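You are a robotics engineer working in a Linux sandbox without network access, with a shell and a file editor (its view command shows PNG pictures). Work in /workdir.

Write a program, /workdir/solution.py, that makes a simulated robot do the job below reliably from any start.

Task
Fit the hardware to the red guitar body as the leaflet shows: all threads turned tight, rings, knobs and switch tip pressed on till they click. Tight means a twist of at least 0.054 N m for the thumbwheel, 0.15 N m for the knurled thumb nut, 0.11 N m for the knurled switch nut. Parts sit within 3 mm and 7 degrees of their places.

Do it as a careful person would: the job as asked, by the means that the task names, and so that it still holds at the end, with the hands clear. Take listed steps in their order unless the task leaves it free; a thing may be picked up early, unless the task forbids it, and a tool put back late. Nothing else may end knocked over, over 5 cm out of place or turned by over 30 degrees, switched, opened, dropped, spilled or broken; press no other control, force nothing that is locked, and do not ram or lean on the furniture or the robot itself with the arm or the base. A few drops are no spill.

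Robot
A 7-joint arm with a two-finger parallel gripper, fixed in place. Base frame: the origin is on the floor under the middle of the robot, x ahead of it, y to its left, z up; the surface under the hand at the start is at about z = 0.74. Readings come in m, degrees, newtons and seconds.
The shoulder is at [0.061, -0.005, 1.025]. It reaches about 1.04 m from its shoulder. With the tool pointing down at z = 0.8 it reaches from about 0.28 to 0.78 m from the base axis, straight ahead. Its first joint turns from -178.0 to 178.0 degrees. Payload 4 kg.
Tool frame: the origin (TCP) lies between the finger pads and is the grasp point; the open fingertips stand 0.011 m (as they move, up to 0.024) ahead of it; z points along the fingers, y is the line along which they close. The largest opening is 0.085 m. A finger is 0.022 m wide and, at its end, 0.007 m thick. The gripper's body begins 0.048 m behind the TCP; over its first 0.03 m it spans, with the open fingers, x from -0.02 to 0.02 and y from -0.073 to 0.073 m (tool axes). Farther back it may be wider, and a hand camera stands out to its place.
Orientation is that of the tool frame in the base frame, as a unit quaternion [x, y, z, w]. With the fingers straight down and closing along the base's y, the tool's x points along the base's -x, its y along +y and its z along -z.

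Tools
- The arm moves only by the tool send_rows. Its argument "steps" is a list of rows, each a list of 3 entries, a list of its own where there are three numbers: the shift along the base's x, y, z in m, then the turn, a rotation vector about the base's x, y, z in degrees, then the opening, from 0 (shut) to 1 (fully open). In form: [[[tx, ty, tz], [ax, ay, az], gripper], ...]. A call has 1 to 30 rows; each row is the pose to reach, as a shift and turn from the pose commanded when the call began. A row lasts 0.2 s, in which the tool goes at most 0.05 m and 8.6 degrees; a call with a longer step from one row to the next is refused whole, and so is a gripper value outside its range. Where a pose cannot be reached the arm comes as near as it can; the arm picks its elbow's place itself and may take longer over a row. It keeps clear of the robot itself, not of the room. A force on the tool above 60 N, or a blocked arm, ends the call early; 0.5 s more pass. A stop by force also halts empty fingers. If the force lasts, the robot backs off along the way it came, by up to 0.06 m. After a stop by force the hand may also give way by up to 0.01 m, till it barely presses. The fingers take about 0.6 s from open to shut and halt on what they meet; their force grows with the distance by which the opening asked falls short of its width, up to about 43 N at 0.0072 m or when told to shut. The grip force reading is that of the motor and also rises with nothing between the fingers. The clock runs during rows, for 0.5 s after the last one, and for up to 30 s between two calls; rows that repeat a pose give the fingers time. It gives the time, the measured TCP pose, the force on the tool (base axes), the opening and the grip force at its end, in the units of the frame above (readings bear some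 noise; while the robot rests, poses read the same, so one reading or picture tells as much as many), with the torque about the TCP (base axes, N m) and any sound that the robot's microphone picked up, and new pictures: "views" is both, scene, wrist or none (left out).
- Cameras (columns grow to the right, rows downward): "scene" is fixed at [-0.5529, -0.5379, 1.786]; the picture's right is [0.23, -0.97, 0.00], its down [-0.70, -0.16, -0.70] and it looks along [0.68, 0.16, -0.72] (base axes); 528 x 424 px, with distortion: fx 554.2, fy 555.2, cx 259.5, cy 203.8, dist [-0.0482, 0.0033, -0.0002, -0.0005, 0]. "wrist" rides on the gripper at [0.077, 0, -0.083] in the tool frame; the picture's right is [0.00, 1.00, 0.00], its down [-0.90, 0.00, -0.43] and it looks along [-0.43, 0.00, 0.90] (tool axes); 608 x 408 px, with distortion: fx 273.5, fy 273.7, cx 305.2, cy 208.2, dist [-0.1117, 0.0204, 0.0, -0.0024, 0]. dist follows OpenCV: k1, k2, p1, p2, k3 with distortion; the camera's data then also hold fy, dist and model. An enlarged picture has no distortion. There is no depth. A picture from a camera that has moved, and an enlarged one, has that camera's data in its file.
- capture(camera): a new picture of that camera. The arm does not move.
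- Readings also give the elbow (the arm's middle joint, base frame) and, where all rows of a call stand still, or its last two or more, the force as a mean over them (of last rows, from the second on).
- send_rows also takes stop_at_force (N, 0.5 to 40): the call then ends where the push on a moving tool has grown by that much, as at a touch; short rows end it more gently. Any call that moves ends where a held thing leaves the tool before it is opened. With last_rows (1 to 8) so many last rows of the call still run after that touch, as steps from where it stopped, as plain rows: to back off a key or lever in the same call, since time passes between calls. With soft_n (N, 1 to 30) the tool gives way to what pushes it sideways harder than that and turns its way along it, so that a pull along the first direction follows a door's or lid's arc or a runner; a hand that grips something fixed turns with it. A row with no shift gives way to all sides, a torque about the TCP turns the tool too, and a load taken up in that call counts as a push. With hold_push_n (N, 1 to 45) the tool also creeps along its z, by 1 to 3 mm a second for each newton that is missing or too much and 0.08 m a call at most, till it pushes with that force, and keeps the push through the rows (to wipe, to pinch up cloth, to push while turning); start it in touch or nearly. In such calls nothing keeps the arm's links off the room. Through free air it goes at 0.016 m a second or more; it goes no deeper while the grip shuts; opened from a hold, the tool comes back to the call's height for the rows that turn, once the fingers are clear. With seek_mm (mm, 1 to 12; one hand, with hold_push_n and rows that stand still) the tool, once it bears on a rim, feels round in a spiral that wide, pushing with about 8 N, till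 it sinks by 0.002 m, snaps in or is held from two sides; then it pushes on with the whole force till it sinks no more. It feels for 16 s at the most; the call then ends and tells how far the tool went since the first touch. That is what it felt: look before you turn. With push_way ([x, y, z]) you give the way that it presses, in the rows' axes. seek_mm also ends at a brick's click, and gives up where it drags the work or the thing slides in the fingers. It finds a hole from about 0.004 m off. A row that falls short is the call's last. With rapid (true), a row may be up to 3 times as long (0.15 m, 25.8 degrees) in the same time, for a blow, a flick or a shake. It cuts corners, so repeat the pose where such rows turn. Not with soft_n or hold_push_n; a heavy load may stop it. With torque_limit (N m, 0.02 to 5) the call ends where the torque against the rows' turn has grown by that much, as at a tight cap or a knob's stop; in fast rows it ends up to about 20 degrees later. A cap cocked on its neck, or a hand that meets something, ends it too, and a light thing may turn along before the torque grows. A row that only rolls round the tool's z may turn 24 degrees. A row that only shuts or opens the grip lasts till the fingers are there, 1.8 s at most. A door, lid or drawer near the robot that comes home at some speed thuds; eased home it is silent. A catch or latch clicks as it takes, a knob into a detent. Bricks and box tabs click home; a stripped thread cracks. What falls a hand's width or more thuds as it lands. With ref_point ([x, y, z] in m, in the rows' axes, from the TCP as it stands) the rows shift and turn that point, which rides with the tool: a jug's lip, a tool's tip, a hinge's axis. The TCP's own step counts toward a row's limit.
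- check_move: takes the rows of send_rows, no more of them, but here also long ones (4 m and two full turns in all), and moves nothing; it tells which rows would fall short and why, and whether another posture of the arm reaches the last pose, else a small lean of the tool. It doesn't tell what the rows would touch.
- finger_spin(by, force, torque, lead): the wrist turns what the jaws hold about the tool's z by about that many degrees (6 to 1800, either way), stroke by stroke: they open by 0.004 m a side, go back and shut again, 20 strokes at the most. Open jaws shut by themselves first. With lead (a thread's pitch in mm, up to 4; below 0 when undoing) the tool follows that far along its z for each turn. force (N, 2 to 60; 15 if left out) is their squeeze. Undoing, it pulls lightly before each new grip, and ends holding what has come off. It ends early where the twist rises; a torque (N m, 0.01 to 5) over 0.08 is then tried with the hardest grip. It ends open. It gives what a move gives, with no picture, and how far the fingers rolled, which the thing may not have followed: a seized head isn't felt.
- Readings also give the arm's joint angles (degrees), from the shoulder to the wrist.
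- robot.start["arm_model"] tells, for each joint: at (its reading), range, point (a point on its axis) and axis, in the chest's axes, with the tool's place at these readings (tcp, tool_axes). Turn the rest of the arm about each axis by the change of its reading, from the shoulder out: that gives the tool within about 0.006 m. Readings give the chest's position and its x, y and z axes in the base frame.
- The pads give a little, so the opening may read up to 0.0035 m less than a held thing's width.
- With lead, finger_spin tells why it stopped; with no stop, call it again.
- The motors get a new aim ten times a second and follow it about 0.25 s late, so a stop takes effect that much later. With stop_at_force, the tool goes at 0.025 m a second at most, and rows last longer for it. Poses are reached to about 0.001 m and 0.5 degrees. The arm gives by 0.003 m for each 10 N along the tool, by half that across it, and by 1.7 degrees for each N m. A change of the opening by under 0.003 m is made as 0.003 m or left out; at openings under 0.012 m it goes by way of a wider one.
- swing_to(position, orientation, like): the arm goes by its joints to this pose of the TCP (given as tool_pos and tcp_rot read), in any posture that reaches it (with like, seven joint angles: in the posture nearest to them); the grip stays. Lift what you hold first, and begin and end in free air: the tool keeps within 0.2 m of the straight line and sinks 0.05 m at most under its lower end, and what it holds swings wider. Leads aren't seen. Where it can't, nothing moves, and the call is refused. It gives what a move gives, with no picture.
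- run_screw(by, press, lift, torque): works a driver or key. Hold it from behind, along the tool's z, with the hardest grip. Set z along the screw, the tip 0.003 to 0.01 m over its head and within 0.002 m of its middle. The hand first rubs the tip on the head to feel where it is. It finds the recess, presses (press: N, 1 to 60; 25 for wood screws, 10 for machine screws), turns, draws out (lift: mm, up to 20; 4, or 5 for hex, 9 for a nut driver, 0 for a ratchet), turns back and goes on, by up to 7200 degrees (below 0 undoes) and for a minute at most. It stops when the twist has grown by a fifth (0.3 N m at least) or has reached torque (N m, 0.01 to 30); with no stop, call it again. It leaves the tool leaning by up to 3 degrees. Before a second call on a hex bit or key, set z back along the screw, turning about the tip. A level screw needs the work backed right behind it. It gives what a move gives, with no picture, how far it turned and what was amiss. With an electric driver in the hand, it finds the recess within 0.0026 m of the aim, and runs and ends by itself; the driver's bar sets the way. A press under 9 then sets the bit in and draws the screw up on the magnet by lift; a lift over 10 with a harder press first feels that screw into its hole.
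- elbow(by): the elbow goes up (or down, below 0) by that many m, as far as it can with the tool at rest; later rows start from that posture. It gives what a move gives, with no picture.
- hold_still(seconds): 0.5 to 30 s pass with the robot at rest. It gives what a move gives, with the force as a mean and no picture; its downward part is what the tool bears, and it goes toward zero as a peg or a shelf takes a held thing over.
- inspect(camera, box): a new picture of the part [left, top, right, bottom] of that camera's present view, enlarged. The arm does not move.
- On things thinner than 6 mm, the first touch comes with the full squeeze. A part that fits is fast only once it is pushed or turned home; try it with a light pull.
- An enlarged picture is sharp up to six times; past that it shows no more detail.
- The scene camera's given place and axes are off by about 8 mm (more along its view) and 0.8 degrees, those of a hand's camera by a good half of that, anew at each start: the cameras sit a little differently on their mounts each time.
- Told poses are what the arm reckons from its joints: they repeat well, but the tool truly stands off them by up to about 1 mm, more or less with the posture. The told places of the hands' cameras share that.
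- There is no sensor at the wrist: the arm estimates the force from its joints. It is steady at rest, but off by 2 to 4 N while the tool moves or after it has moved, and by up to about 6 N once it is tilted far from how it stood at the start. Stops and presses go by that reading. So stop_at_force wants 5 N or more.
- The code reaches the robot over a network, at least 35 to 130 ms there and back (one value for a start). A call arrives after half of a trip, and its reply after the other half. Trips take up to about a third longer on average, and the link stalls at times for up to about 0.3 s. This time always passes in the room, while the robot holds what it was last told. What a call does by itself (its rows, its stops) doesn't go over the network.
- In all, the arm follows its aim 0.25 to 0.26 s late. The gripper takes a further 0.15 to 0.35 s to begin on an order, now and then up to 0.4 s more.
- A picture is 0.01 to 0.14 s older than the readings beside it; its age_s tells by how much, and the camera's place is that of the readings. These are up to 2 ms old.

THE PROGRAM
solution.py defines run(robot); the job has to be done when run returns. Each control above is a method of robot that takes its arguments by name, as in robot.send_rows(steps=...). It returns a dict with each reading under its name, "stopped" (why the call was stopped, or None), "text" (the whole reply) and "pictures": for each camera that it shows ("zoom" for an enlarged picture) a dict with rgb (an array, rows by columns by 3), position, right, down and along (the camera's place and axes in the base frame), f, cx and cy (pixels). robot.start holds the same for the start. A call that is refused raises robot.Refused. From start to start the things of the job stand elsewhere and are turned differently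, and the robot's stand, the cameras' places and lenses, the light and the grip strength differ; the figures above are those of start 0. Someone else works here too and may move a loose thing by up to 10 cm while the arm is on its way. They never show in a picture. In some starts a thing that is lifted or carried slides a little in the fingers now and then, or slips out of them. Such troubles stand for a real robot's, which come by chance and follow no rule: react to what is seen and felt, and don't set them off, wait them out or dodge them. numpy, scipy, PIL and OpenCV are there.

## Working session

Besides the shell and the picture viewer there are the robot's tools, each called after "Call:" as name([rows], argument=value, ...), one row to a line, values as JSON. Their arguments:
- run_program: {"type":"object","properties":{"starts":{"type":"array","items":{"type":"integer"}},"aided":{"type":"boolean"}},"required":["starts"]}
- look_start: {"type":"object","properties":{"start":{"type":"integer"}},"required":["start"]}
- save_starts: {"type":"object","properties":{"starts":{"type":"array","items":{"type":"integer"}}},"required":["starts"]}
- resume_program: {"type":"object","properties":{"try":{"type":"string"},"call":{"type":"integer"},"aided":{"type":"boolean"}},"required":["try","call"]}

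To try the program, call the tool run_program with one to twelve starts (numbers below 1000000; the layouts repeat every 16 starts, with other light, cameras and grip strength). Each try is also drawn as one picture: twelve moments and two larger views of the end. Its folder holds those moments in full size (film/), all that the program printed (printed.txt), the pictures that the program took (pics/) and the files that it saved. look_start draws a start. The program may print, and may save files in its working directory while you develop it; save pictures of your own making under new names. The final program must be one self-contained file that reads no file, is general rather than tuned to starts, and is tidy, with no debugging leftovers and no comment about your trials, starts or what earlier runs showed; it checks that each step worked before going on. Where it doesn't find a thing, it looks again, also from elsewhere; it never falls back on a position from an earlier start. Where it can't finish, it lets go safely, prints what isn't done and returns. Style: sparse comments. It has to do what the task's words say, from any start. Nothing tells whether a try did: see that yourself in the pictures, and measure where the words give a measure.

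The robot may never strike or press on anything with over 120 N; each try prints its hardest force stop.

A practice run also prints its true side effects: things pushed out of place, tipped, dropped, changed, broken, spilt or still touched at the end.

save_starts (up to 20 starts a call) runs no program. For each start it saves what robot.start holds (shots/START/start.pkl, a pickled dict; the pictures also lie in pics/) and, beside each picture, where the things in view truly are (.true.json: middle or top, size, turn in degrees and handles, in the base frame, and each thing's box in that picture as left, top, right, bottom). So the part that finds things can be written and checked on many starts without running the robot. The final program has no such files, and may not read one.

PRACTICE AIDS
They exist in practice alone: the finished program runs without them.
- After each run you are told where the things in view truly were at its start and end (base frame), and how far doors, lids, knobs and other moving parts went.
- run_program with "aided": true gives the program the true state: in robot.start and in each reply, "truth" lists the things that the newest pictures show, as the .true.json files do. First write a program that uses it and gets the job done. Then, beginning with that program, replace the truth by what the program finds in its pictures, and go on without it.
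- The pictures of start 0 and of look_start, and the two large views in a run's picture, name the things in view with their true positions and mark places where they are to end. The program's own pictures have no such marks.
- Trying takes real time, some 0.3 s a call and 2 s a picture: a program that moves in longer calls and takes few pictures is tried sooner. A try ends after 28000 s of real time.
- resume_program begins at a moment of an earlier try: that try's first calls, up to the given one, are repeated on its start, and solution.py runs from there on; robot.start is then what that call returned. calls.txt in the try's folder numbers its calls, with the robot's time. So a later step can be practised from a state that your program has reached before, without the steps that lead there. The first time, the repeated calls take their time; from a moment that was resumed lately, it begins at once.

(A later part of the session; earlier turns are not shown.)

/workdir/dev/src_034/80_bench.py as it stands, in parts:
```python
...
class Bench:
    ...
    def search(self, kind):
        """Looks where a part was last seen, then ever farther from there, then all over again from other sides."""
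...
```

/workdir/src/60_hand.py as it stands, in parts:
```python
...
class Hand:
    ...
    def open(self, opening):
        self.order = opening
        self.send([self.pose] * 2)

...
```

```bash
cd /workdir && cat src/40_fit.py src/45_find.py src/47_hunt.py src/50_room.py
```

```text
# ---------------------------------------------------------------- fitting shapes to pictures

def edge_field(rgb, seen, soft):
    """Saturated edge strength with twice the edge's direction as its phase."""
    gx, gy = (cv2.Sobel(rgb, cv2.CV_32F, *d) / 8 for d in ((1, 0), (0, 1)))
    z = (gx * gx - gy * gy).sum(-1) + 2j * (gx * gy).sum(-1)
    return z / (np.abs(z) + soft ** 2) * cv2.erode(seen.astype(np.uint8), np.ones((3, 3)))


def edge_template(points, tangents, step, radius):
    template = np.zeros((2 * radius + 1,) * 2, np.complex64)
    uv = points[:, :2] / step + radius
    phase = -np.exp(2j * np.arctan2(tangents[:, 1], tangents[:, 0])) / len(uv)
    i, w = np.floor(uv).astype(int), uv % 1
    for a in (0, 1):
        for b in (0, 1):
            np.add.at(template, (i[:, 1] + b, i[:, 0] + a), phase * abs(1 - a - w[:, 0]) * abs(1 - b - w[:, 1]))
    return template


class Match:
    """The visible edges of a posed shape, paired with edges in a view."""

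    def __init__(self, view, shape, pose, reach):
        self.view = view
        eye = carried(inverse(pose), view.camera[:3, 3])
        points, tangents = shape.edges(eye)
        uv = view.project(carried(pose, points))
        seen = view.shows(uv) & ~view.screened(carried(pose, points))
        self.points, uv = points[seen], uv[seen]
        self.scale = view.f / np.linalg.norm(eye - points.mean(0))
        self.reach = max(2.0, reach * self.scale)
        if len(uv):
            way = unit(view.project(carried(pose, self.points + 1e-4 * tangents[seen])) - uv)
            self.normal = way[:, ::-1] * (1, -1)
            self.pair(uv)

    def pair(self, uv):
        d = np.arange(-self.reach - 1.5, self.reach + 1.6, 0.5)
        line = uv[:, None] + d[:, None] * self.normal[:, None]
        side = 1.5 * self.normal[:, None, ::-1] * (-1, 1)
        colours = sum(self.view.sample(line + k * side) for k in (-1, 0, 1)) / 3
        g = np.linalg.norm(colours[:, 2:] - colours[:, :-2], axis=2)
        mid, d = g[:, 1:-1], d[2:-2]
        peaks = ((mid >= g[:, 2:]) & (mid >= g[:, :-2])) * mid
        i, n = (np.sqrt(peaks) * np.exp(-(d / self.reach) ** 2)).argmax(1), np.arange(len(uv))
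        a, b, c = g[n, i], g[n, i + 1], g[n, i + 2]
        self.offset = d[i] + 0.5 * np.clip(0.5 * (a - c) / np.minimum(a - 2 * b + c, -1e-6), -1, 1)
        self.target = uv + self.offset[:, None] * self.normal
        self.ridges = peaks ** 2 / (peaks ** 2 + 25)
        self.weight = self.ridges[n, i]

    def misses(self, pose, camera=None):
        return ((self.view.project(carried(pose, self.points), camera) - self.target) * self.normal).sum(1)

    def merits(self, shifts, blur):
        """Summed edge strength for rows of shifts (px) along the normals."""
        sigma = max(1.2, 2 * blur * self.scale)
        ridges = ndimage.gaussian_filter1d(self.ridges, sigma, mode="constant") * sigma * 2.5
        columns = np.clip(np.round(2 * (shifts + self.reach - 0.5)).astype(int), 0, ridges.shape[1] - 1)
        return np.minimum(ridges, 1)[np.arange(len(ridges)), columns].sum(1)


def matches_of(views, shape, pose, reach):
    return [m for m in (Match(view, shape, pose, reach * MM) for view in views) if len(m.points)]


def slopes(function, x):
    return np.array([function(x + e) - function(x - e) for e in np.eye(len(x)) * 1e-6]).T / 2e-6


def settle(misses, weight, scale, x, centre, spread, rounds=3):
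    """Robust least squares with a Gaussian prior on x."""
    for _ in range(rounds):
        r, J = misses(x), slopes(misses, x)
        w = weight / (scale ** 2 + r ** 2)
        x = x - np.linalg.solve(J.T @ (J * w[:, None]) + np.diag(spread ** -2.0),
                                J.T @ (w * r) + (x - centre) / spread ** 2)
    return x


def scatter(matches, posed, spread):
    """The best of many trial poses, drawn ever closer together."""
    random, best = np.random.default_rng(0), np.zeros(6)
    rates = [slopes(lambda v: m.misses(posed(v)), best) for m in matches]
    count = sum(len(m.points) for m in matches)
    for width, blur in ((1.0, 0.35), (0.45, 0.22), (0.2, 0.12)):
        trials = np.vstack([best, best + random.normal(size=(1200, 6)) * spread * width])
        merit = sum(m.merits(trials @ J.T, blur * MM) for m, J in zip(matches, rates)) / count
        best = trials[(merit - 0.004 * ((trials / spread) ** 2).sum(1)).argmax()]
    return best


def edge_hits(views, shape, pose, slack=1.0):
    """How well the pictures bear out each point on the shape's visible edges."""
    return np.concatenate([np.zeros(0)] + [m.weight * (np.abs(m.offset) < slack * max(1.0, 0.35 * MM * m.scale))
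                                           for m in matches_of(views, shape, pose, 0.7 * slack)])


def support(views, shape, pose):
    hits = edge_hits(views, shape, pose)
    return hits.mean() if len(hits) > 15 else 0.0


def refine(views, shape, pose, spread, axes=np.eye(4), search=True):
    """Fits a pose; spread is its doubt in mm and degrees along axes given in the shape's frame."""
    spread = np.maximum(np.r_[np.multiply(spread[:3], MM), np.radians(spread[3:])], 1e-6)
    x, before, after = np.zeros(6), pose @ axes, inverse(axes)

    def posed(v):
        return before @ nudge(v) @ after
    matches = matches_of(views, shape, pose, 3 * spread[:3].max() / MM + 2) if search else []
    if matches:
        x = scatter(matches, posed, spread)
    for reach in (0.9, 0.6, 0.4):
        matches = matches_of(views, shape, posed(x), reach)
        if matches:
            x = settle(lambda v: np.concatenate([m.misses(posed(v)) for m in matches]),
                       np.concatenate([m.weight for m in matches]),
                       np.concatenate([np.full(len(m.points), max(0.6, m.reach / 4)) for m in matches]),
                       x, np.zeros(6), spread, rounds=2)
    return posed(x)


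def rough_body(view):
    """The body's pose from its red silhouette."""
    step = 0.006
    xs, ys = np.arange(-0.7, 1.1, step), np.arange(-1.0, 1.0, step)
    rgb, seen = view.rectified(grid(xs, ys, TABLE_Z + 0.8 * BODY_HEIGHT))
    red = np.clip((rgb[..., 0] / (rgb[..., 1:].max(-1) + 8) - 1.15) / 0.35, 0, 1)
    yaws = np.arange(-180, 180, 3)
    templates = []
    for yaw in yaws:
        corners = BODY_OUTLINE @ about(2, yaw)[:2, :2].T * MM / step + 45
        inside = cv2.fillPoly(np.zeros((91, 91), np.uint8), [np.int32(np.round(corners))], 1)
        templates.append((2.0 * inside - cv2.dilate(inside, np.ones((7, 7)))) / inside.sum())
    scores = correlate((2 * red - 1) * seen, templates)
    score, yaw, at = max((s.max(), yaw, s.argmax()) for yaw, s in zip(yaws, scores))
    row, col = divmod(at, len(xs))
    return score, level([xs[col], ys[row], TABLE_Z + BODY_HEIGHT], yaw)


def locate_body(view, guess, reach=0.03, turn=8, heights=range(-20, 21, 4)):
    """The body's pose from the rims of its two pickup cavities."""
    step = 0.001
    span = np.arange(-0.08 - reach, 0.08 + reach, step)
    points, tangents = CAVITY_RIMS.edges(UP)
    yaws = np.arange(-turn, turn + 0.1, 1.0)
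    templates = [edge_template(carried(about(2, a), points), carried(about(2, a), tangents), step, 80) for a in yaws]
    found = []
    for z in np.multiply(heights, MM):
        field = edge_field(*view.rectified(carried(guess, grid(span, span, z))), soft=6)
        _, yaw, at = max((s.max(), yaw, s.argmax()) for yaw, s in zip(yaws, correlate(field, templates)))
        row, col = divmod(at, len(span))
        pose = refine([view], CAVITY_RIMS, guess @ level([span[col], span[row], z], yaw), (1, 1, 3, 0.5, 0.5, 0.7))
        found.append((support([view], CAVITY_RIMS, pose), pose))
    return max(found, key=lambda f: f[0])


def calibrate(views, poses):
    """The hand camera's mount and the body's pose that suit all the views."""
    def mount(v):
        return NOMINAL_MOUNT @ nudge(v[:6])

    def body(v):
        return start @ nudge(v[6:])
    start = level(np.r_[np.mean([T[:2, 3] for T in poses], 0), TABLE_Z + BODY_HEIGHT], heading(poses[0][:3, 0]))
    matches = [Match(view, CAVITY_RIMS, pose, 0.6 * MM) for view, pose in zip(views, poses)]
    spread = np.r_[[0.005] * 3, [0.01] * 3, 0.05, 0.05, 2e-5, 2e-5, 2e-5, 0.1]
    x = np.zeros(12)
    for scale in (30, 5, 1):
        x = settle(lambda v: np.concatenate([m.misses(body(v), m.view.tool @ mount(v)) for m in matches]),
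                   np.concatenate([m.weight for m in matches]), scale, x, np.zeros(12), spread)
    error = max(np.median(np.abs(m.misses(body(x), m.view.tool @ mount(x)))) / m.scale for m in matches)
    return mount(x), body(x), error



# ---------------------------------------------------------------- finding parts

class Part:
    """A thing of some kind, where it was last seen."""

    def __init__(self, kind, pose, views=(), likeness=1.0):
        self.kind, self.pose, self.views, self.misses, self.hinders = kind, pose, [], 0, []
        if views:
            self.score = (likeness + support(views, kind.shape, pose)) / 2
            self.colour = colour_of(views, kind, pose)

    @property
    def middle(self):
        return carried(self.pose, UP * self.kind.height / 2)

    @property
    def on_body(self):
        return self.middle[2] > TABLE_Z + 0.025

    def gap_to(self, other):
        """The distance between the two parts' outlines as seen from above."""
        a, b = (carried(part.pose, part.kind.corners)[:, :2] for part in (self, other))
        hull = cv2.convexHull(np.float32((a[:, None] - b).reshape(-1, 2) / MM))
        return -cv2.pointPolygonTest(hull, (0, 0), True) * MM

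    def clashes(self, other):
        """Whether the two sightings cannot both be true."""
        kinds = {self.kind, other.kind}
        if len(kinds) > 1 and (kinds & set(RESTS) or RING in kinds and not kinds & {PAD, PICKUP}):
            return False
        small, large = sorted((self, other), key=lambda part: part.kind.radius)
        outline = carried(large.pose, large.kind.corners)[:, :2] / MM
        inside = cv2.pointPolygonTest(cv2.convexHull(np.float32(outline)), tuple(small.middle[:2] / MM), True)
        return inside > -0.2 * small.kind.width / MM


def mosaic_edges(views, points):
    field = np.zeros(points.shape[:2], np.complex64)
    for view in views:
        rgb, seen = view.rectified(points)
        if seen.any():
            edges = edge_field(rgb, seen, soft=5)
            field = np.where(np.abs(edges) > np.abs(field), edges, field)
    return field


def colour_of(views, kind, pose):
    """Median colour of a part's upper side."""
    scale = {RING: (0.9, 0.91, 1), TIP: (0.5, 0.5, 0.5)}.get(kind, (0.82, 0.82, 1))
    points = carried(pose, kind.shape.solids[0].upper * scale)
    colours = np.vstack([rgb[seen] for rgb, seen in (view.rectified(points) for view in views)])
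    return np.median(colours, 0) if len(colours) else np.full(3, np.nan)


def candidates(views, kind, region, half, count):
    """Likely poses of a kind lying within half (x, y) of a level frame on the surface."""
    step = np.clip(kind.radius / 18, 0.0006, 0.0016)
    points, tangents = kind.shape.edges(carried(inverse(kind.lying), 10 * UP))
    points, tangents = carried(kind.lying, points), tangents @ kind.lying[:3, :3].T
    z = 0.006 if kind is TIP else kind.shape.solids[0].z1 * MM
    face = (np.abs(points[:, 2] - z) < (0.01 if kind is TIP else 0.001)) & (np.abs(tangents[:, 2]) < 0.7)
    period = 180 if kind in RESTS else 360 if kind is TIP else kind.period
    yaws = np.arange(0, period or 1, np.degrees(1.6 * step / kind.radius))
    radius = int(kind.radius / step) + 3
    templates = [edge_template(carried(about(2, a), points[face]), carried(about(2, a), tangents[face]), step, radius)
                 for a in yaws]
    xs, ys = (np.arange(-h - kind.radius, h + kind.radius, step) for h in half)
    field = mosaic_edges(views, carried(region, grid(xs, ys, z + kind.perch)))
    best, turn = np.full(field.shape, -1.0), np.zeros(field.shape)
    for yaw, score in zip(yaws, correlate(field, templates)):
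        turn[score > best] = yaw
        best = np.maximum(best, score)
    found = []
    while len(found) < count and best.max() > 0.4:
        row, col = divmod(best.argmax(), len(xs))
        pose = region @ level([xs[col], ys[row], kind.perch], turn[row, col]) @ kind.lying
        if kind.tint is None or kind.tint(colour_of(views, kind, pose)):
            found.append((best.max(), pose))
        cv2.circle(best, (int(col), int(row)), int(0.008 / step), -1.0, -1)
    return found


def fit_part(views, kind, pose, floor, leeway):
    """Fits a loose part: flat on the floor or on a rest, unless a tilted pose does better by the leeway."""
    pose = kind.plain(pose)
    lying = kind.postures[posture(pose)]
    axes = kind.middle @ frame(rot=lying[:3, :3].T)
    centre = pose @ axes
    turn = min(8.0, np.degrees(0.001 / kind.radius)) if kind.period or posture(pose) == 1 else 0
    snug = (1, 1, 0.25, 0.1, 0.1, turn)
    lowest = min(floor, carried(pose, kind.corners)[:, 2].min()) - 0.001

    def flat(z, yaw=0):
        return level(np.r_[centre[:2, 3], floor + z], heading(centre[:3, 0]) + yaw) @ lying

    def rated(start, spread, bonus):
        fit = refine(views, kind.shape, start, spread, axes)
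        sunk = max(0.0, lowest - carried(fit, kind.corners)[:, 2].min())
        return support(views, kind.shape, fit) + bonus - 0.1 * sunk / MM, fit
    fits = [rated(flat(z), snug, leeway - z) for z in ((0, 0.0013, 0.008) if kind.perch else (0,))]
    if kind in RESTS or kind is TIP:
        fits.append(rated(flat(0, 180), snug, leeway))
    if kind not in RESTS and max(merit for merit, _ in fits) < 0.97:
        fits.append(rated(pose, (1, 1, 2, 3, 3, turn), 0))
        for a in np.arange(6 * (kind in (WHEEL, WASHER))) * np.pi / 3:
            tipped = nudge(np.radians(25 if kind is WHEEL else 12) * np.r_[0, 0, 0, np.cos(a), np.sin(a), 0])
            fits.append(rated(flat(0.004) @ axes @ tipped @ inverse(axes), (0.7, 0.7, 1, 5, 5, 0), 0))
    return kind.plain(max(fits, key=lambda fit: fit[0])[1])


def sightings(views, kinds, region, half, leeway=0.3):
    found = []
    for kind in kinds:
        for likeness, pose in candidates(views, kind, region, half, kind.count + 1):
            if likeness > 0.45:
                found.append(Part(kind, fit_part(views, kind, pose, region[2, 3], leeway), views, likeness))
    return found


def sifted(found, known=()):
    """The best sightings that agree with each other, with what is known and with the number of each kind."""
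    kept = list(known)
    for part in sorted(found, key=lambda p: -p.score):
        have = sum(other.kind is part.kind for other in kept)
        if part.score > 0.6 and have < part.kind.count and not any(part.clashes(other) for other in kept):
            kept.append(part)
    return kept[len(known):]


# ---------------------------------------------------------------- finding a part that has tumbled

def attitudes(kind):
    """Ways in which a part can be tipped against a line of sight, and how likely they are."""
    rolls = range(-45, 46, 15) if kind is GUARD else range(0, 91 if kind.reversible else 181, 15)
    pitches = range(-42, 43, 14) if kind.period else (0,)
    return [(about(0, pitch) @ about(1, roll) @ inverse(kind.middle), 1 - 0.004 * abs(pitch))
            for roll, pitch in product(rolls, pitches)]


def distinct(kind, poses, count):
    """The first few poses that differ from each other."""
    ends = [(0, 0, 0), (0, 0, kind.height)] + [(0, y * kind.length / 2, 0) for y in (-1, 1) if kind.period]
    kept = []
    for pose in poses:
        marks = carried(pose, ends)
        if all(np.linalg.norm(marks[:, None] - other, axis=2).min(1).max() > 0.003 + kind.radius / 10
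               or pose[:3, 2] @ known[:3, 2] < 0.95 for known, other in kept):
            kept.append((pose, marks))
            if len(kept) == count:
                break
    return [pose for pose, _ in kept]


class Hunt:
    """Searches a view from above for a part in any attitude, among known parts."""

    def __init__(self, view, kind, relief, known):
        self.view, self.kind, self.relief, self.eye = view, kind, relief, view.camera[:3, 3]
        self.turn, self.full = np.degrees(0.001 / kind.radius), len(kind.shape.edges(UP)[0])
        self.familiar = np.zeros(view.clear.shape, np.uint8)
        scenery = [(BODY_FEATURES, relief.body, 1), (BODY_LINES, relief.body, 2), (TABLE_LINES, relief.table, 2)]
        for shape, pose, margin in scenery + [(part.kind.shape, part.pose, 1) for part in known]:
            radius = round(margin * MM * view.f / (self.eye[2] - pose[2, 3]))
            for u, v in np.clip(view.project(self.edges(shape, pose)), -99, 9999).round().astype(int).tolist():
                cv2.circle(self.familiar, (u, v), radius, 1, -1)

    def edges(self, shape, pose):
        return carried(pose, shape.edges(carried(inverse(pose), self.eye))[0])

    def explained(self, points):
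        i = np.clip(self.view.project(points).round(), 0, self.view.size - 1).astype(int)
        return self.familiar[i[..., 1], i[..., 0]]

    def strange_edges(self, points):
        rgb, seen = self.view.rectified(points)
        strength = np.hypot(*(np.linalg.norm(cv2.Sobel(rgb, cv2.CV_32F, *d), axis=2) for d in ((1, 0), (0, 1))))
        crest = strength / (cv2.dilate(strength, np.ones((3, 3))) + 1e-6)
        return edge_field(rgb, seen, soft=5) * np.sqrt(crest) * (1 - 0.75 * self.explained(points))

    def tinted(self, pose):
        """Whether the colours inside a pose's outline could be the part's."""
        kind = self.kind
        scale = (0.9, 0.91, 1) if kind is RING else (0.8, 0.8, 0.6)
        rgb, seen = self.view.rectified(carried(pose, kind.shape.solids[0].upper[::3] * scale))
        if not seen.any() or np.mean(red(rgb[seen].T)) > 0.3:
            return False
        return kind.tint is None or kind.tint(np.median(rgb[seen], 0))

    def glimpses(self, centre, half):
        """Rough poses within half of a point, the likeliest first."""
        kind = self.kind
        ground = self.relief.heights(grid(*(c + np.linspace(-half, half, 25) for c in centre[:2])), 0)
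        heights = np.array([np.percentile(ground, 97) + 0.012 + kind.radius / 3, ground.min() + 0.003])
        facing = frame(self.eye, rotation(arc(UP, unit(self.eye - centre))))
        near, far = (self.eye[2] - heights) / facing[2, 2]
        depths = np.linspace(near, far, int(2 + (far - near) / min(0.025, 0.0007 / kind.radius)))
        step = np.clip(kind.radius / 16, 0.0006, 0.0018)
        radius, inner = int(1.1 * np.hypot(kind.radius, kind.height / 2) / step) + 3, int(half / step)
        n = fft.next_fast_len(2 * (inner + radius) + 1)
        span = (np.arange(n) - inner - radius) * step
        planes = [facing @ frame(-depth * UP) for depth in depths]
        spectra = fft.fft2(np.complex64([self.strange_edges(carried(plane, grid(span, span))) for plane in planes]))
        peaks = []
        for attitude, odds in attitudes(kind):
            points, tangents = kind.shape.edges(carried(inverse(attitude), UP * depths.mean()))
            points, tangents = carried(attitude, points), tangents @ attitude[:3, :3].T
            broadside = np.abs(tangents[:, 2]) < 0.85
            points, tangents = (points / (1 - points[:, 2:] / depths.mean()))[broadside], tangents[broadside]
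            for yaw in np.arange(0, 360, np.degrees(1.8 * step / kind.radius) if kind.period else 12):
                turn = about(2, yaw)
                template = edge_template(carried(turn, points), carried(turn, tangents), step, radius)
                scores = fft.ifft2(spectra * np.conj(fft.fft2(template, (n, n)))).real
                scores = scores[:, :2 * inner + 1, :2 * inner + 1]
                i, row, col = np.unravel_index(scores.argmax(), scores.shape)
                pose = planes[i] @ frame(np.r_[col - inner, row - inner, 0] * step) @ turn @ attitude
                peaks.append((scores.max() * odds * len(points) ** 0.3, pose))
        return (pose for _, pose in sorted(peaks, key=lambda peak: -peak[0]) if self.tinted(pose))

    def merit(self, views, pose, weight=1.0):
        """The evidence of a pose's edges, less where it is buried, afloat or on known edges."""
        kind, slack = self.kind, 0.004 if len(views) > 1 else 0.015
        corners, edges = carried(pose, kind.corners), self.edges(kind.shape, pose)
        buried = np.mean(self.relief.heights(corners, 0) - corners[:, 2] > slack)
        afloat = max(0.0, -self.relief.depth(carried(pose, kind.inside), 3) - slack)
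        borrowed = max(0.0, self.explained(edges).mean() - 0.45)
        hits = edge_hits(views, kind.shape, pose, 1.5)
        share = min(len(hits) / len(views) / self.full, 1.3) ** weight
        return 0.35 + (hits.mean() - 0.35) * share - 0.5 * buried - 20 * afloat - borrowed if len(hits) > 15 else 0.0

    def grounded(self, pose):
        """Poses flat on the ground that the view could take for this one."""
        kind, middle = self.kind, carried(pose, UP * self.kind.height / 2)
        if kind.period:
            yaw = heading(pose[:3, 1]) - 90
        else:
            yaw = heading(pose[:3, 2])
        floors = np.percentile(self.relief.heights(carried(pose, kind.inside), 0), (30, 80), method="lower")
        for floor, lying, turn in product(set(floors.round(3)), kind.postures[:3 - kind.reversible], (0, 180)):
            if not turn or posture(lying) == 1 and not kind.reversible or kind.period == 360:
                z = floor + (lying @ kind.middle)[2, 3]
                spot = self.eye + (middle - self.eye) * (z - self.eye[2]) / (middle[2] - self.eye[2])
                yield level(np.r_[spot[:2], floor], yaw + turn) @ lying

    def narrowed(self, views, poses, spread, count):
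        """The best few of the poses, fitted with a spread along and across the line of sight."""
        def fitted(pose):
            sight = rotation(arc(UP, unit(self.eye - pose[:3, 3])))
            return refine(views, self.kind.shape, pose, spread, self.kind.middle @ frame(rot=pose[:3, :3].T @ sight))
        return distinct(self.kind, sorted(map(fitted, poses), key=lambda pose: -self.merit(views, pose)), count)

    def suspects(self, centre, half):
        """Groups of likely poses, one for each spot that is worth a closer look."""
        poses = distinct(self.kind, self.glimpses(centre, half), 40)
        poses = self.narrowed([self.view], poses, (0.7, 0.7, 4, 5, 5, self.turn), 20)
        while poses and self.merit([self.view], poses[0], 0.3) > 0.5:
            close = [np.linalg.norm((pose - poses[0])[:2, 3]) < 0.025 for pose in poses]
            yield [pose for pose, near in zip(poses, close) if near]
            poses = [pose for pose, near in zip(poses, close) if not near]

    def confirmed(self, poses, side_views):
        """The part in the pose that views from the side bear out best."""
        views = [self.view] + side_views
        flat = distinct(self.kind, [flat for pose in poses[:4] for flat in self.grounded(pose)], 16)
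        poses = (self.narrowed(views, poses, (0.7, 0.7, 6, 3, 3, self.turn / 2), 5)
                 + self.narrowed(views, flat, (2, 2, 1, 1, 1, self.turn), 3))
        pose, = self.narrowed(views, poses, (1, 1, 1.5, 6, 6, self.turn), 1)
        centre, back = pose @ self.kind.middle, inverse(self.kind.middle)
        poses = [centre @ about(1, roll) @ back for roll in range(0, 360, 30 if self.kind in (BRIDGE, TAILPIECE) else 180)]
        for count in (3, 1):
            poses = self.narrowed(views, poses, (1, 1, 1, 6, 6, self.turn), count) + [pose]
        pose = max(poses, key=lambda pose: self.merit(views, pose))
        part = Part(self.kind, self.kind.plain(pose), views)
        part.views, part.score = views, self.merit(views, pose, 0.3) * self.tinted(pose)
        return part


# ---------------------------------------------------------------- free room

def filled(corners, n=7):
    """Points on the surface of a box given by its eight corners."""
    w = np.c_[np.linspace(1, 0, n), np.linspace(0, 1, n)]
    points = np.einsum("ia,jb,kc,abcd->ijkd", w, w, w, corners.reshape(2, 2, 2, 3))
    shell = np.ones((n, n, n), bool)
    shell[1:-1, 1:-1, 1:-1] = False
    return points[shell]


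HAND_BODY = np.vstack([filled(box(*limits) * MM) for limits in [
    ((-36, 36), (-45, 45), (-170, -85)), ((-42, 42), (-42, 42), (-330, -170)),
    ((38, 100), (-16, 16), (-127, -83)), ((38, 82), (-48, 48), (-167, -146)), ((-57, -34), (-20, 20), (-123, -83))]])


@lru_cache(None)
def hand_points(*openings):
    """Points on the fingers' ends, and on the rest of the hand, in the tool frame."""
    pieces = [[filled(piece) for piece in finger_boxes(opening)] for opening in openings]
    return np.vstack([p for each in pieces for p in each[:6]]), np.vstack(pieces[-1][6:] + [HAND_BODY])


LEAFLET_FOOT, LEAFLET_LEAN, LEAFLET_HEIGHT, WALL = 0.173, np.radians(30), 0.27, 0.382


class Relief:
    """The heights of all that stands on the table, on a millimetre grid."""
    CORNER = np.array([-650, -400])

    def __init__(self, table, leaflet, body, fitted, loose=()):
        self.table, self.body, self.back, self.leaflet = table, body, inverse(table), leaflet
        self.z = np.full((900, 1300), TABLE_Z - 0.01, np.float32)
        for surface in (TABLE, MAT):
            self.stand(carried(table, along(*surface, 3)[0]))
        self.stand(carried(table, box(leaflet, (LEAFLET_FOOT - 0.006, WALL), (0, 0.02))))
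        outline = self.cells(carried(body, along(BODY_OUTLINE, 0, 3)[0]))
        cv2.fillPoly(self.z, [outline], body[2, 3])
        cv2.polylines(self.z, [outline], True, body[2, 3], 2)
        for rim, z in [NECK_POCKET] + [(rim, -CAVITY_DEPTH) for rim, _ in RIMS.values()]:
            cv2.fillPoly(self.z, [self.cells(carried(body, along(rim, 0, 1)[0]))], body[2, 3] + z * MM)
        for solid in BODY_FEATURES.solids:
            self.stand(carried(body, solid.corners))
        for part in [*fitted, *loose]:
            pose = lifted(part.pose, 0.0025 * (part in loose and part.kind not in RESTS))
            hole = carried(pose, RING.shape.marks[0][0]) if part.kind is RING else None
            for solid in part.kind.shape.solids:
                self.stand(carried(pose, solid.corners), hole)
        self.grown = {}

    def cells(self, points):
        return np.round(carried(self.back, points)[..., :2] / MM - self.CORNER).astype(np.int32)

    def stand(self, corners, hole=None):
        mask = cv2.fillConvexPoly(np.zeros(self.z.shape, np.uint8), cv2.convexHull(self.cells(corners)), 1)
        if hole is not None:
            cv2.fillConvexPoly(mask, cv2.convexHull(self.cells(hole)), 0)
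        np.maximum(self.z, np.float32(corners[:, 2].max()), out=self.z, where=mask > 0)

    def heights(self, points, margin):
        """The greatest height within margin (mm) of each point."""
        if margin not in self.grown:
            kernel = cv2.getStructuringElement(cv2.MORPH_ELLIPSE if margin < 10 else cv2.MORPH_RECT,
                                               (2 * margin + 1,) * 2)
            self.grown[margin] = cv2.dilate(self.z, kernel)
        cells = np.clip(self.cells(points), 0, np.array(self.z.shape[::-1]) - 1)
        return self.grown[margin][cells[..., 1], cells[..., 0]]

    def depth(self, points, margin):
        return (self.heights(points, margin) - points[:, 2]).max()

    def intrusion(self, tool, openings, margin=1):
        """By how much the tool would have to rise to be clear."""
        ends, others = hand_points(*(round(opening, 3) for opening in openings))
        return max(self.depth(carried(tool, ends), margin), self.depth(carried(tool, others), 2 * margin + 1) + 0.003)

    def gap(self, tool, opening, load=np.zeros((0, 3))):
        """How far the hand and its load keep from the leaflet and the wall behind it."""
        points = np.vstack(hand_points(round(opening, 3)) + (load,))
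        x, y, z = carried(self.back @ tool, points).T
        before = (LEAFLET_FOOT - y) * np.cos(LEAFLET_LEAN) + z * np.sin(LEAFLET_LEAN)
        board = np.max([self.leaflet[0] - x, x - self.leaflet[1], before, -before - 0.04, z - LEAFLET_HEIGHT], axis=0)
        return min(board.min(), WALL - y.max())


def leaflet_sides(views, table):
    """Where the leaflet's stand ends to the left and right, along the body."""
    sides = []
    for xs in (np.arange(-0.3, -0.16, MM), np.arange(0.27, 0.13, -MM)):
        field = mosaic_edges(views, carried(table, grid(xs, np.arange(0.19, 0.31, MM))))
        lines = np.flatnonzero(np.percentile(ndimage.maximum_filter1d(field.real, 3), 25, axis=0) > 0.6)
        sides.append(xs[lines[0] if len(lines) else 0])
    return sides
```

```bash
cd /workdir && grep -h "insert foot" -B12 runs/03[456]_*/printed.txt | grep -E "^=====|insert foot" | awk '/^=====/{j=$2" "$3} /insert foot/{print j, $0}' | head -0; python3 - <<'E'
import glob,re,collections
d=collections.defaultdict(list)
for p in sorted(glob.glob('runs/03[456]_*/printed.txt')):
    job=None
    for l in open(p):
        if l.startswith('====='): job=l[6:].split('(')[0].strip()
        m=re.search(r'insert foot \[([^\]]*)\]',l)
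        if m: d[job].append(round(float(m.group(1).split()[2]),1))
for k,v in d.items():
    print(k,len(v),sorted(v)[:8],sorted(v)[len(v)//2],sorted(v)[-6:])
E
```

```text
thumbwheel 45 [-0.1, -0.0, 1.2, 1.7, 1.8, 1.8, 1.8, 1.8] 2.2 [2.6, 2.6, 2.8, 2.9, 2.9, 3.0]
switch washer 22 [1.1, 3.3, 3.6, 3.6, 3.8, 3.9, 4.0, 4.0] 4.4 [5.1, 5.3, 5.5, 5.5, 5.7, 6.9]
tailpiece 21 [-0.1, 0.0, 0.1, 0.2, 0.2, 0.3, 0.4, 0.4] 0.5 [0.7, 0.7, 0.7, 0.9, 1.1, 1.6]
switch nut 21 [5.5, 5.6, 5.6, 5.8, 5.8, 5.8, 5.8, 5.8] 6.0 [6.3, 6.3, 6.3, 6.3, 6.4, 6.5]
thumb nut 41 [7.2, 7.2, 7.4, 7.4, 7.4, 7.4, 7.5, 7.5] 7.8 [8.0, 8.1, 8.1, 8.2, 8.2, 8.5]
pad 56 [15.8, 17.1, 17.6, 18.1, 18.2, 18.2, 18.3, 18.4] 18.8 [19.4, 19.4, 19.5, 19.6, 19.8, 19.8]
black pickup 30 [-0.4, -0.2, -0.2, -0.1, 0.0, 0.0, -0.0, 0.0] 0.2 [0.6, 0.7, 0.8, 1.0, 1.0, 1.1]
silver pickup 30 [-1.3, -0.6, -0.3, -0.3, -0.2, -0.2, -0.1, -0.1] 0.1 [0.7, 0.7, 0.7, 0.7, 0.7, 0.8]
ring 57 [0.7, 0.8, 0.8, 0.9, 1.0, 1.1, 1.1, 1.1] 1.5 [2.1, 2.1, 2.1, 2.3, 2.4, 3.6]
pickguard 22 [-0.2, 0.4, 0.4, 0.4, 0.8, 0.9, 1.0, 1.1] 2.0 [3.7, 3.7, 4.1, 4.3, 4.5, 4.6]
bridge 21 [-0.7, -0.3, -0.2, 0.2, 0.2, 0.2, 0.4, 0.4] 0.5 [1.6, 2.3, 2.5, 2.6, 2.8, 2.9]
switch tip 22 [0.1, 0.3, 0.4, 0.8, 1.0, 1.1, 1.4, 1.8] 3.2 [4.0, 4.2, 4.3, 4.3, 5.5, 5.9]
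black knob 57 [0.2, 0.3, 0.4, 0.4, 0.5, 0.5, 0.5, 0.5] 0.9 [1.2, 1.4, 1.5, 1.5, 1.5, 1.7]
gold knob 52 [0.1, 0.4, 0.4, 0.4, 0.4, 0.5, 0.6, 0.6] 0.9 [1.5, 1.5, 1.6, 1.6, 1.7, 2.1]
```

```bash
cd /workdir && python3 - <<'E'
import glob,re,collections
for p in sorted(glob.glob('runs/0[23][0-9]_*/printed.txt')):
    job=None;L=open(p).read().split('\n')
    for i,l in enumerate(L):
        if l.startswith('====='): job=l[6:].split('(')[0].strip()
        m=re.search(r'insert foot \[([^\]]*)\]',l)
        if m and job=='thumbwheel' and float(m.group(1).split()[2])<1.65:
            print(p,i);print('\n'.join(x[:170] for x in L[i-5:i+1]))
E
grep -n "def tilt_of" -A22 src/10_geometry.py; head -20 src/10_geometry.py
```

```text
runs/020_start1/printed.txt 13
   #37 send stop_a=8 p[-350.7  -45.5  -15.1] F[-1.   2.   0.6] w28.4 j7=24  
 [39] grasp w=18.1 g=39
 [41] check_hold shift [-0.4  0.6 -0. ] rot [-0. -0.  0.] sup 0.93 0.96 w=18.1
 [42] sight_body [ 0.3 -0.1] sup 0.89
   #46 send stop_a=7 p[-89.5  36.9  28.1] F[-2.3  0.6  1.2] w18.1 j7=18 row 17: touch 
 [46] insert foot [ 0.1 -0.5  1.6] rot[-0.4 -0.1 -0. ]
runs/025_start22/printed.txt 51
   #132 send stop_a=8 p[-399.6  -27.7  -20.2] F[ 0.1 -1.   0.8] w28.9 j7=-46  
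 [134] grasp w=17.7 g=47
 [136] check_hold shift [-0.1  0.1 -0. ] rot [-0.   0.   0.2] sup [0.96, 0.96, 0.96] w=17.7
 [137] sight_body [-0.2 -0.9] sup 0.93 0.93
   #141 send stop_a=7 p[-89.  -38.2  29.6] F[ 0.4 -1.   0.3] w17.2 j7=6 row 18: touch 
 [141] insert foot [0.3 0.3 1.6] rot[ 0.1 -0.1 -0.1]
runs/025_start26/printed.txt 40
 [104] grasp w=17.9 g=27
 [106] check_hold shift [-0.7  0.7 -0. ] rot [-0.  -0.   0.2] sup [0.96, 0.96, 0.96] w=17.9
 [107] sight_body [ 0.5 -0.1] sup 0.90 0.90
   #111 send stop_a=7 p[-89.  -36.1  41.4] F[0.3 0.3 1. ] w17.9 j7=10 row 7: touch 
   #112 send hold_p=9 seek_m=3 p[-89.6 -35.2  27.9] F[ 0.1  0.1 -0.3] w16.6 j7=10 row 10: it sank and bears again, or is held from two sides {'the tool went since the fir
 [112] insert foot [-0.2  1.1  1. ] rot[-0.5 -0.8 -0.4]
runs/026_start17/printed.txt 17
 [41] grasp w=18.1 g=40
 [43] check_hold shift [-0.6  0.8 -0. ] rot [ 0.  -0.   0.1] sup [0.93, 0.93, 0.93] w=18.1
 [44] sight_body [0. 0.] sup 0.94 0.94
   #48 send stop_a=7 p[-89.7  37.5  40.9] F[-0.5  0.5 -0.8] w18.1 j7=8 row 8: touch 
   #49 send hold_p=9 seek_m=3 p[-89.8  36.6  27.8] F[ 0.3  0.  -0.1] w17.8 j7=8 row 10: it sank and bears again, or is held from two sides {'the tool went since the first
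 [49] insert foot [-0.1 -0.3  1.4] rot[ 1.9  0.4 -0.1]
runs/026_start18/printed.txt 16
   #39 send stop_a=8 p[-400.7  -45.7  -15.4] F[-0.4  1.4  1.6] w29.7 j7=56  
 [41] grasp w=18.0 g=52
 [43] check_hold shift [ 0.2  0.4 -0. ] rot [ 0.  -0.  -0.1] sup [0.94, 0.94, 0.96] w=18.0
 [44] sight_body [ 0.4 -0.1] sup 0.91 0.91
   #48 send stop_a=7 p[-89.   36.   27.8] F[0.3 1.7 0.8] w18.0 j7=24 row 17: touch 
 [48] insert foot [-0.2  0.4  1.6] rot[ 0.1 -0.1 -0.2]
runs/034_start45/printed.txt 35
   #91 send stop_a=8 p[-400.1  -44.6  -14.2] F[0.  0.1 0.5] w29.7 j=59,-9  
 [93] grasp w=17.7 g=45
 [95] check_hold shift [-0.7  0.1 -0. ] rot [ 0.  -0.   0.2] sup [0.94, 0.94, 0.94] w=17.7
 [96] sight_body [ 0.5 -0.1] sup 0.89 0.88
   #100 send stop_a=7 p[-88.6 -36.7  29.1] F[0.2 0.3 1.4] w17.7 j=47,-10 row 19: touch 
 [100] insert foot [-0.3 -0.1  1.2] rot[ 0.1  0.1 -0. ]
runs/036_start52/printed.txt 50
   #124 send stop_a=8 p[-97.  -52.1  26.1] F[ 1.1  0.4 -0.3] w26.4 j=20,-34  
 [126] grasp w=16.8 g=53
 [128] check_hold shift [ 0.1 -0.5 -0. ] rot [ 0.  -0.  -0.1] sup [0.96, 0.95, 0.95] w=16.8
 [129] sight_body [-0.5 -0.1] sup 0.89 0.89
   #133 send stop_a=7 p[-89.3 -36.9  28. ] F[-1.4 -0.2  6. ] w16.8 j=39,-14  
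 [134] insert foot [ 0.4 -0.3 -0.1] rot[-0.1 -0.1  0. ]
runs/036_start53/printed.txt 49
   #120 send stop_a=8 p[-144.4  -60.    24.1] F[ 0.5 -0.1  2.5] w28.7 j=37,-38  
 [122] grasp w=17.5 g=39
 [124] check_hold shift [-0.   0.3 -0. ] rot [ 0.   0.  -0.2] sup [0.96, 0.96, 0.96] w=17.5
 [125] sight_body [0.  0.1] sup 0.93 0.94
   #129 send stop_a=7 p[-89.  -37.4  27.4] F[-1.2  0.8  3.2] w17.5 j=40,-10  
 [129] insert foot [ 0.  -0.5 -0. ] rot[-0.3 -0.2  0.2]
81:def tilt_of(T):
82-    return np.degrees(np.arccos(np.clip(abs(T[2, 2]), 0, 1)))
83-
84-
85-def posture(T):
86-    """How a part lies: 0 on its foot, 1 on its side, 2 upside down."""
87-    return int(T[2, 2] < 0.5) + int(T[2, 2] < -0.5)
88-
89-
90-def apart(A, B):
91-    return np.linalg.norm(A[:3, 3] - B[:3, 3])
92-
93-
94-def alike(A, B, distance, degrees):
95-    return apart(A, B) < distance and np.degrees(np.linalg.norm(rotvec(A @ inverse(B)))) < degrees
96-
97-
98-def arc(a, b):
99-    """Rotation vector that takes direction a to b the short way."""
100-    axis = np.cross(a, b) + (0, -1e-9, 0)
101-    return unit(axis) * np.arctan2(np.linalg.norm(axis), np.dot(a, b))
102-
103-
"""Fits the hardware to the red guitar body in the leaflet's order."""
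import re
from collections import namedtuple
from functools import lru_cache
from itertools import islice, product

import cv2
import numpy as np
from scipy import fft, ndimage
from scipy.spatial import ConvexHull
from scipy.spatial.transform import Rotation

MM = 1e-3
TABLE_Z = 0.74
BODY_HEIGHT = 0.046
UP = np.array([0.0, 0.0, 1.0])


class Setback(Exception):
    """A step did not work out; it may be tried again."""
```

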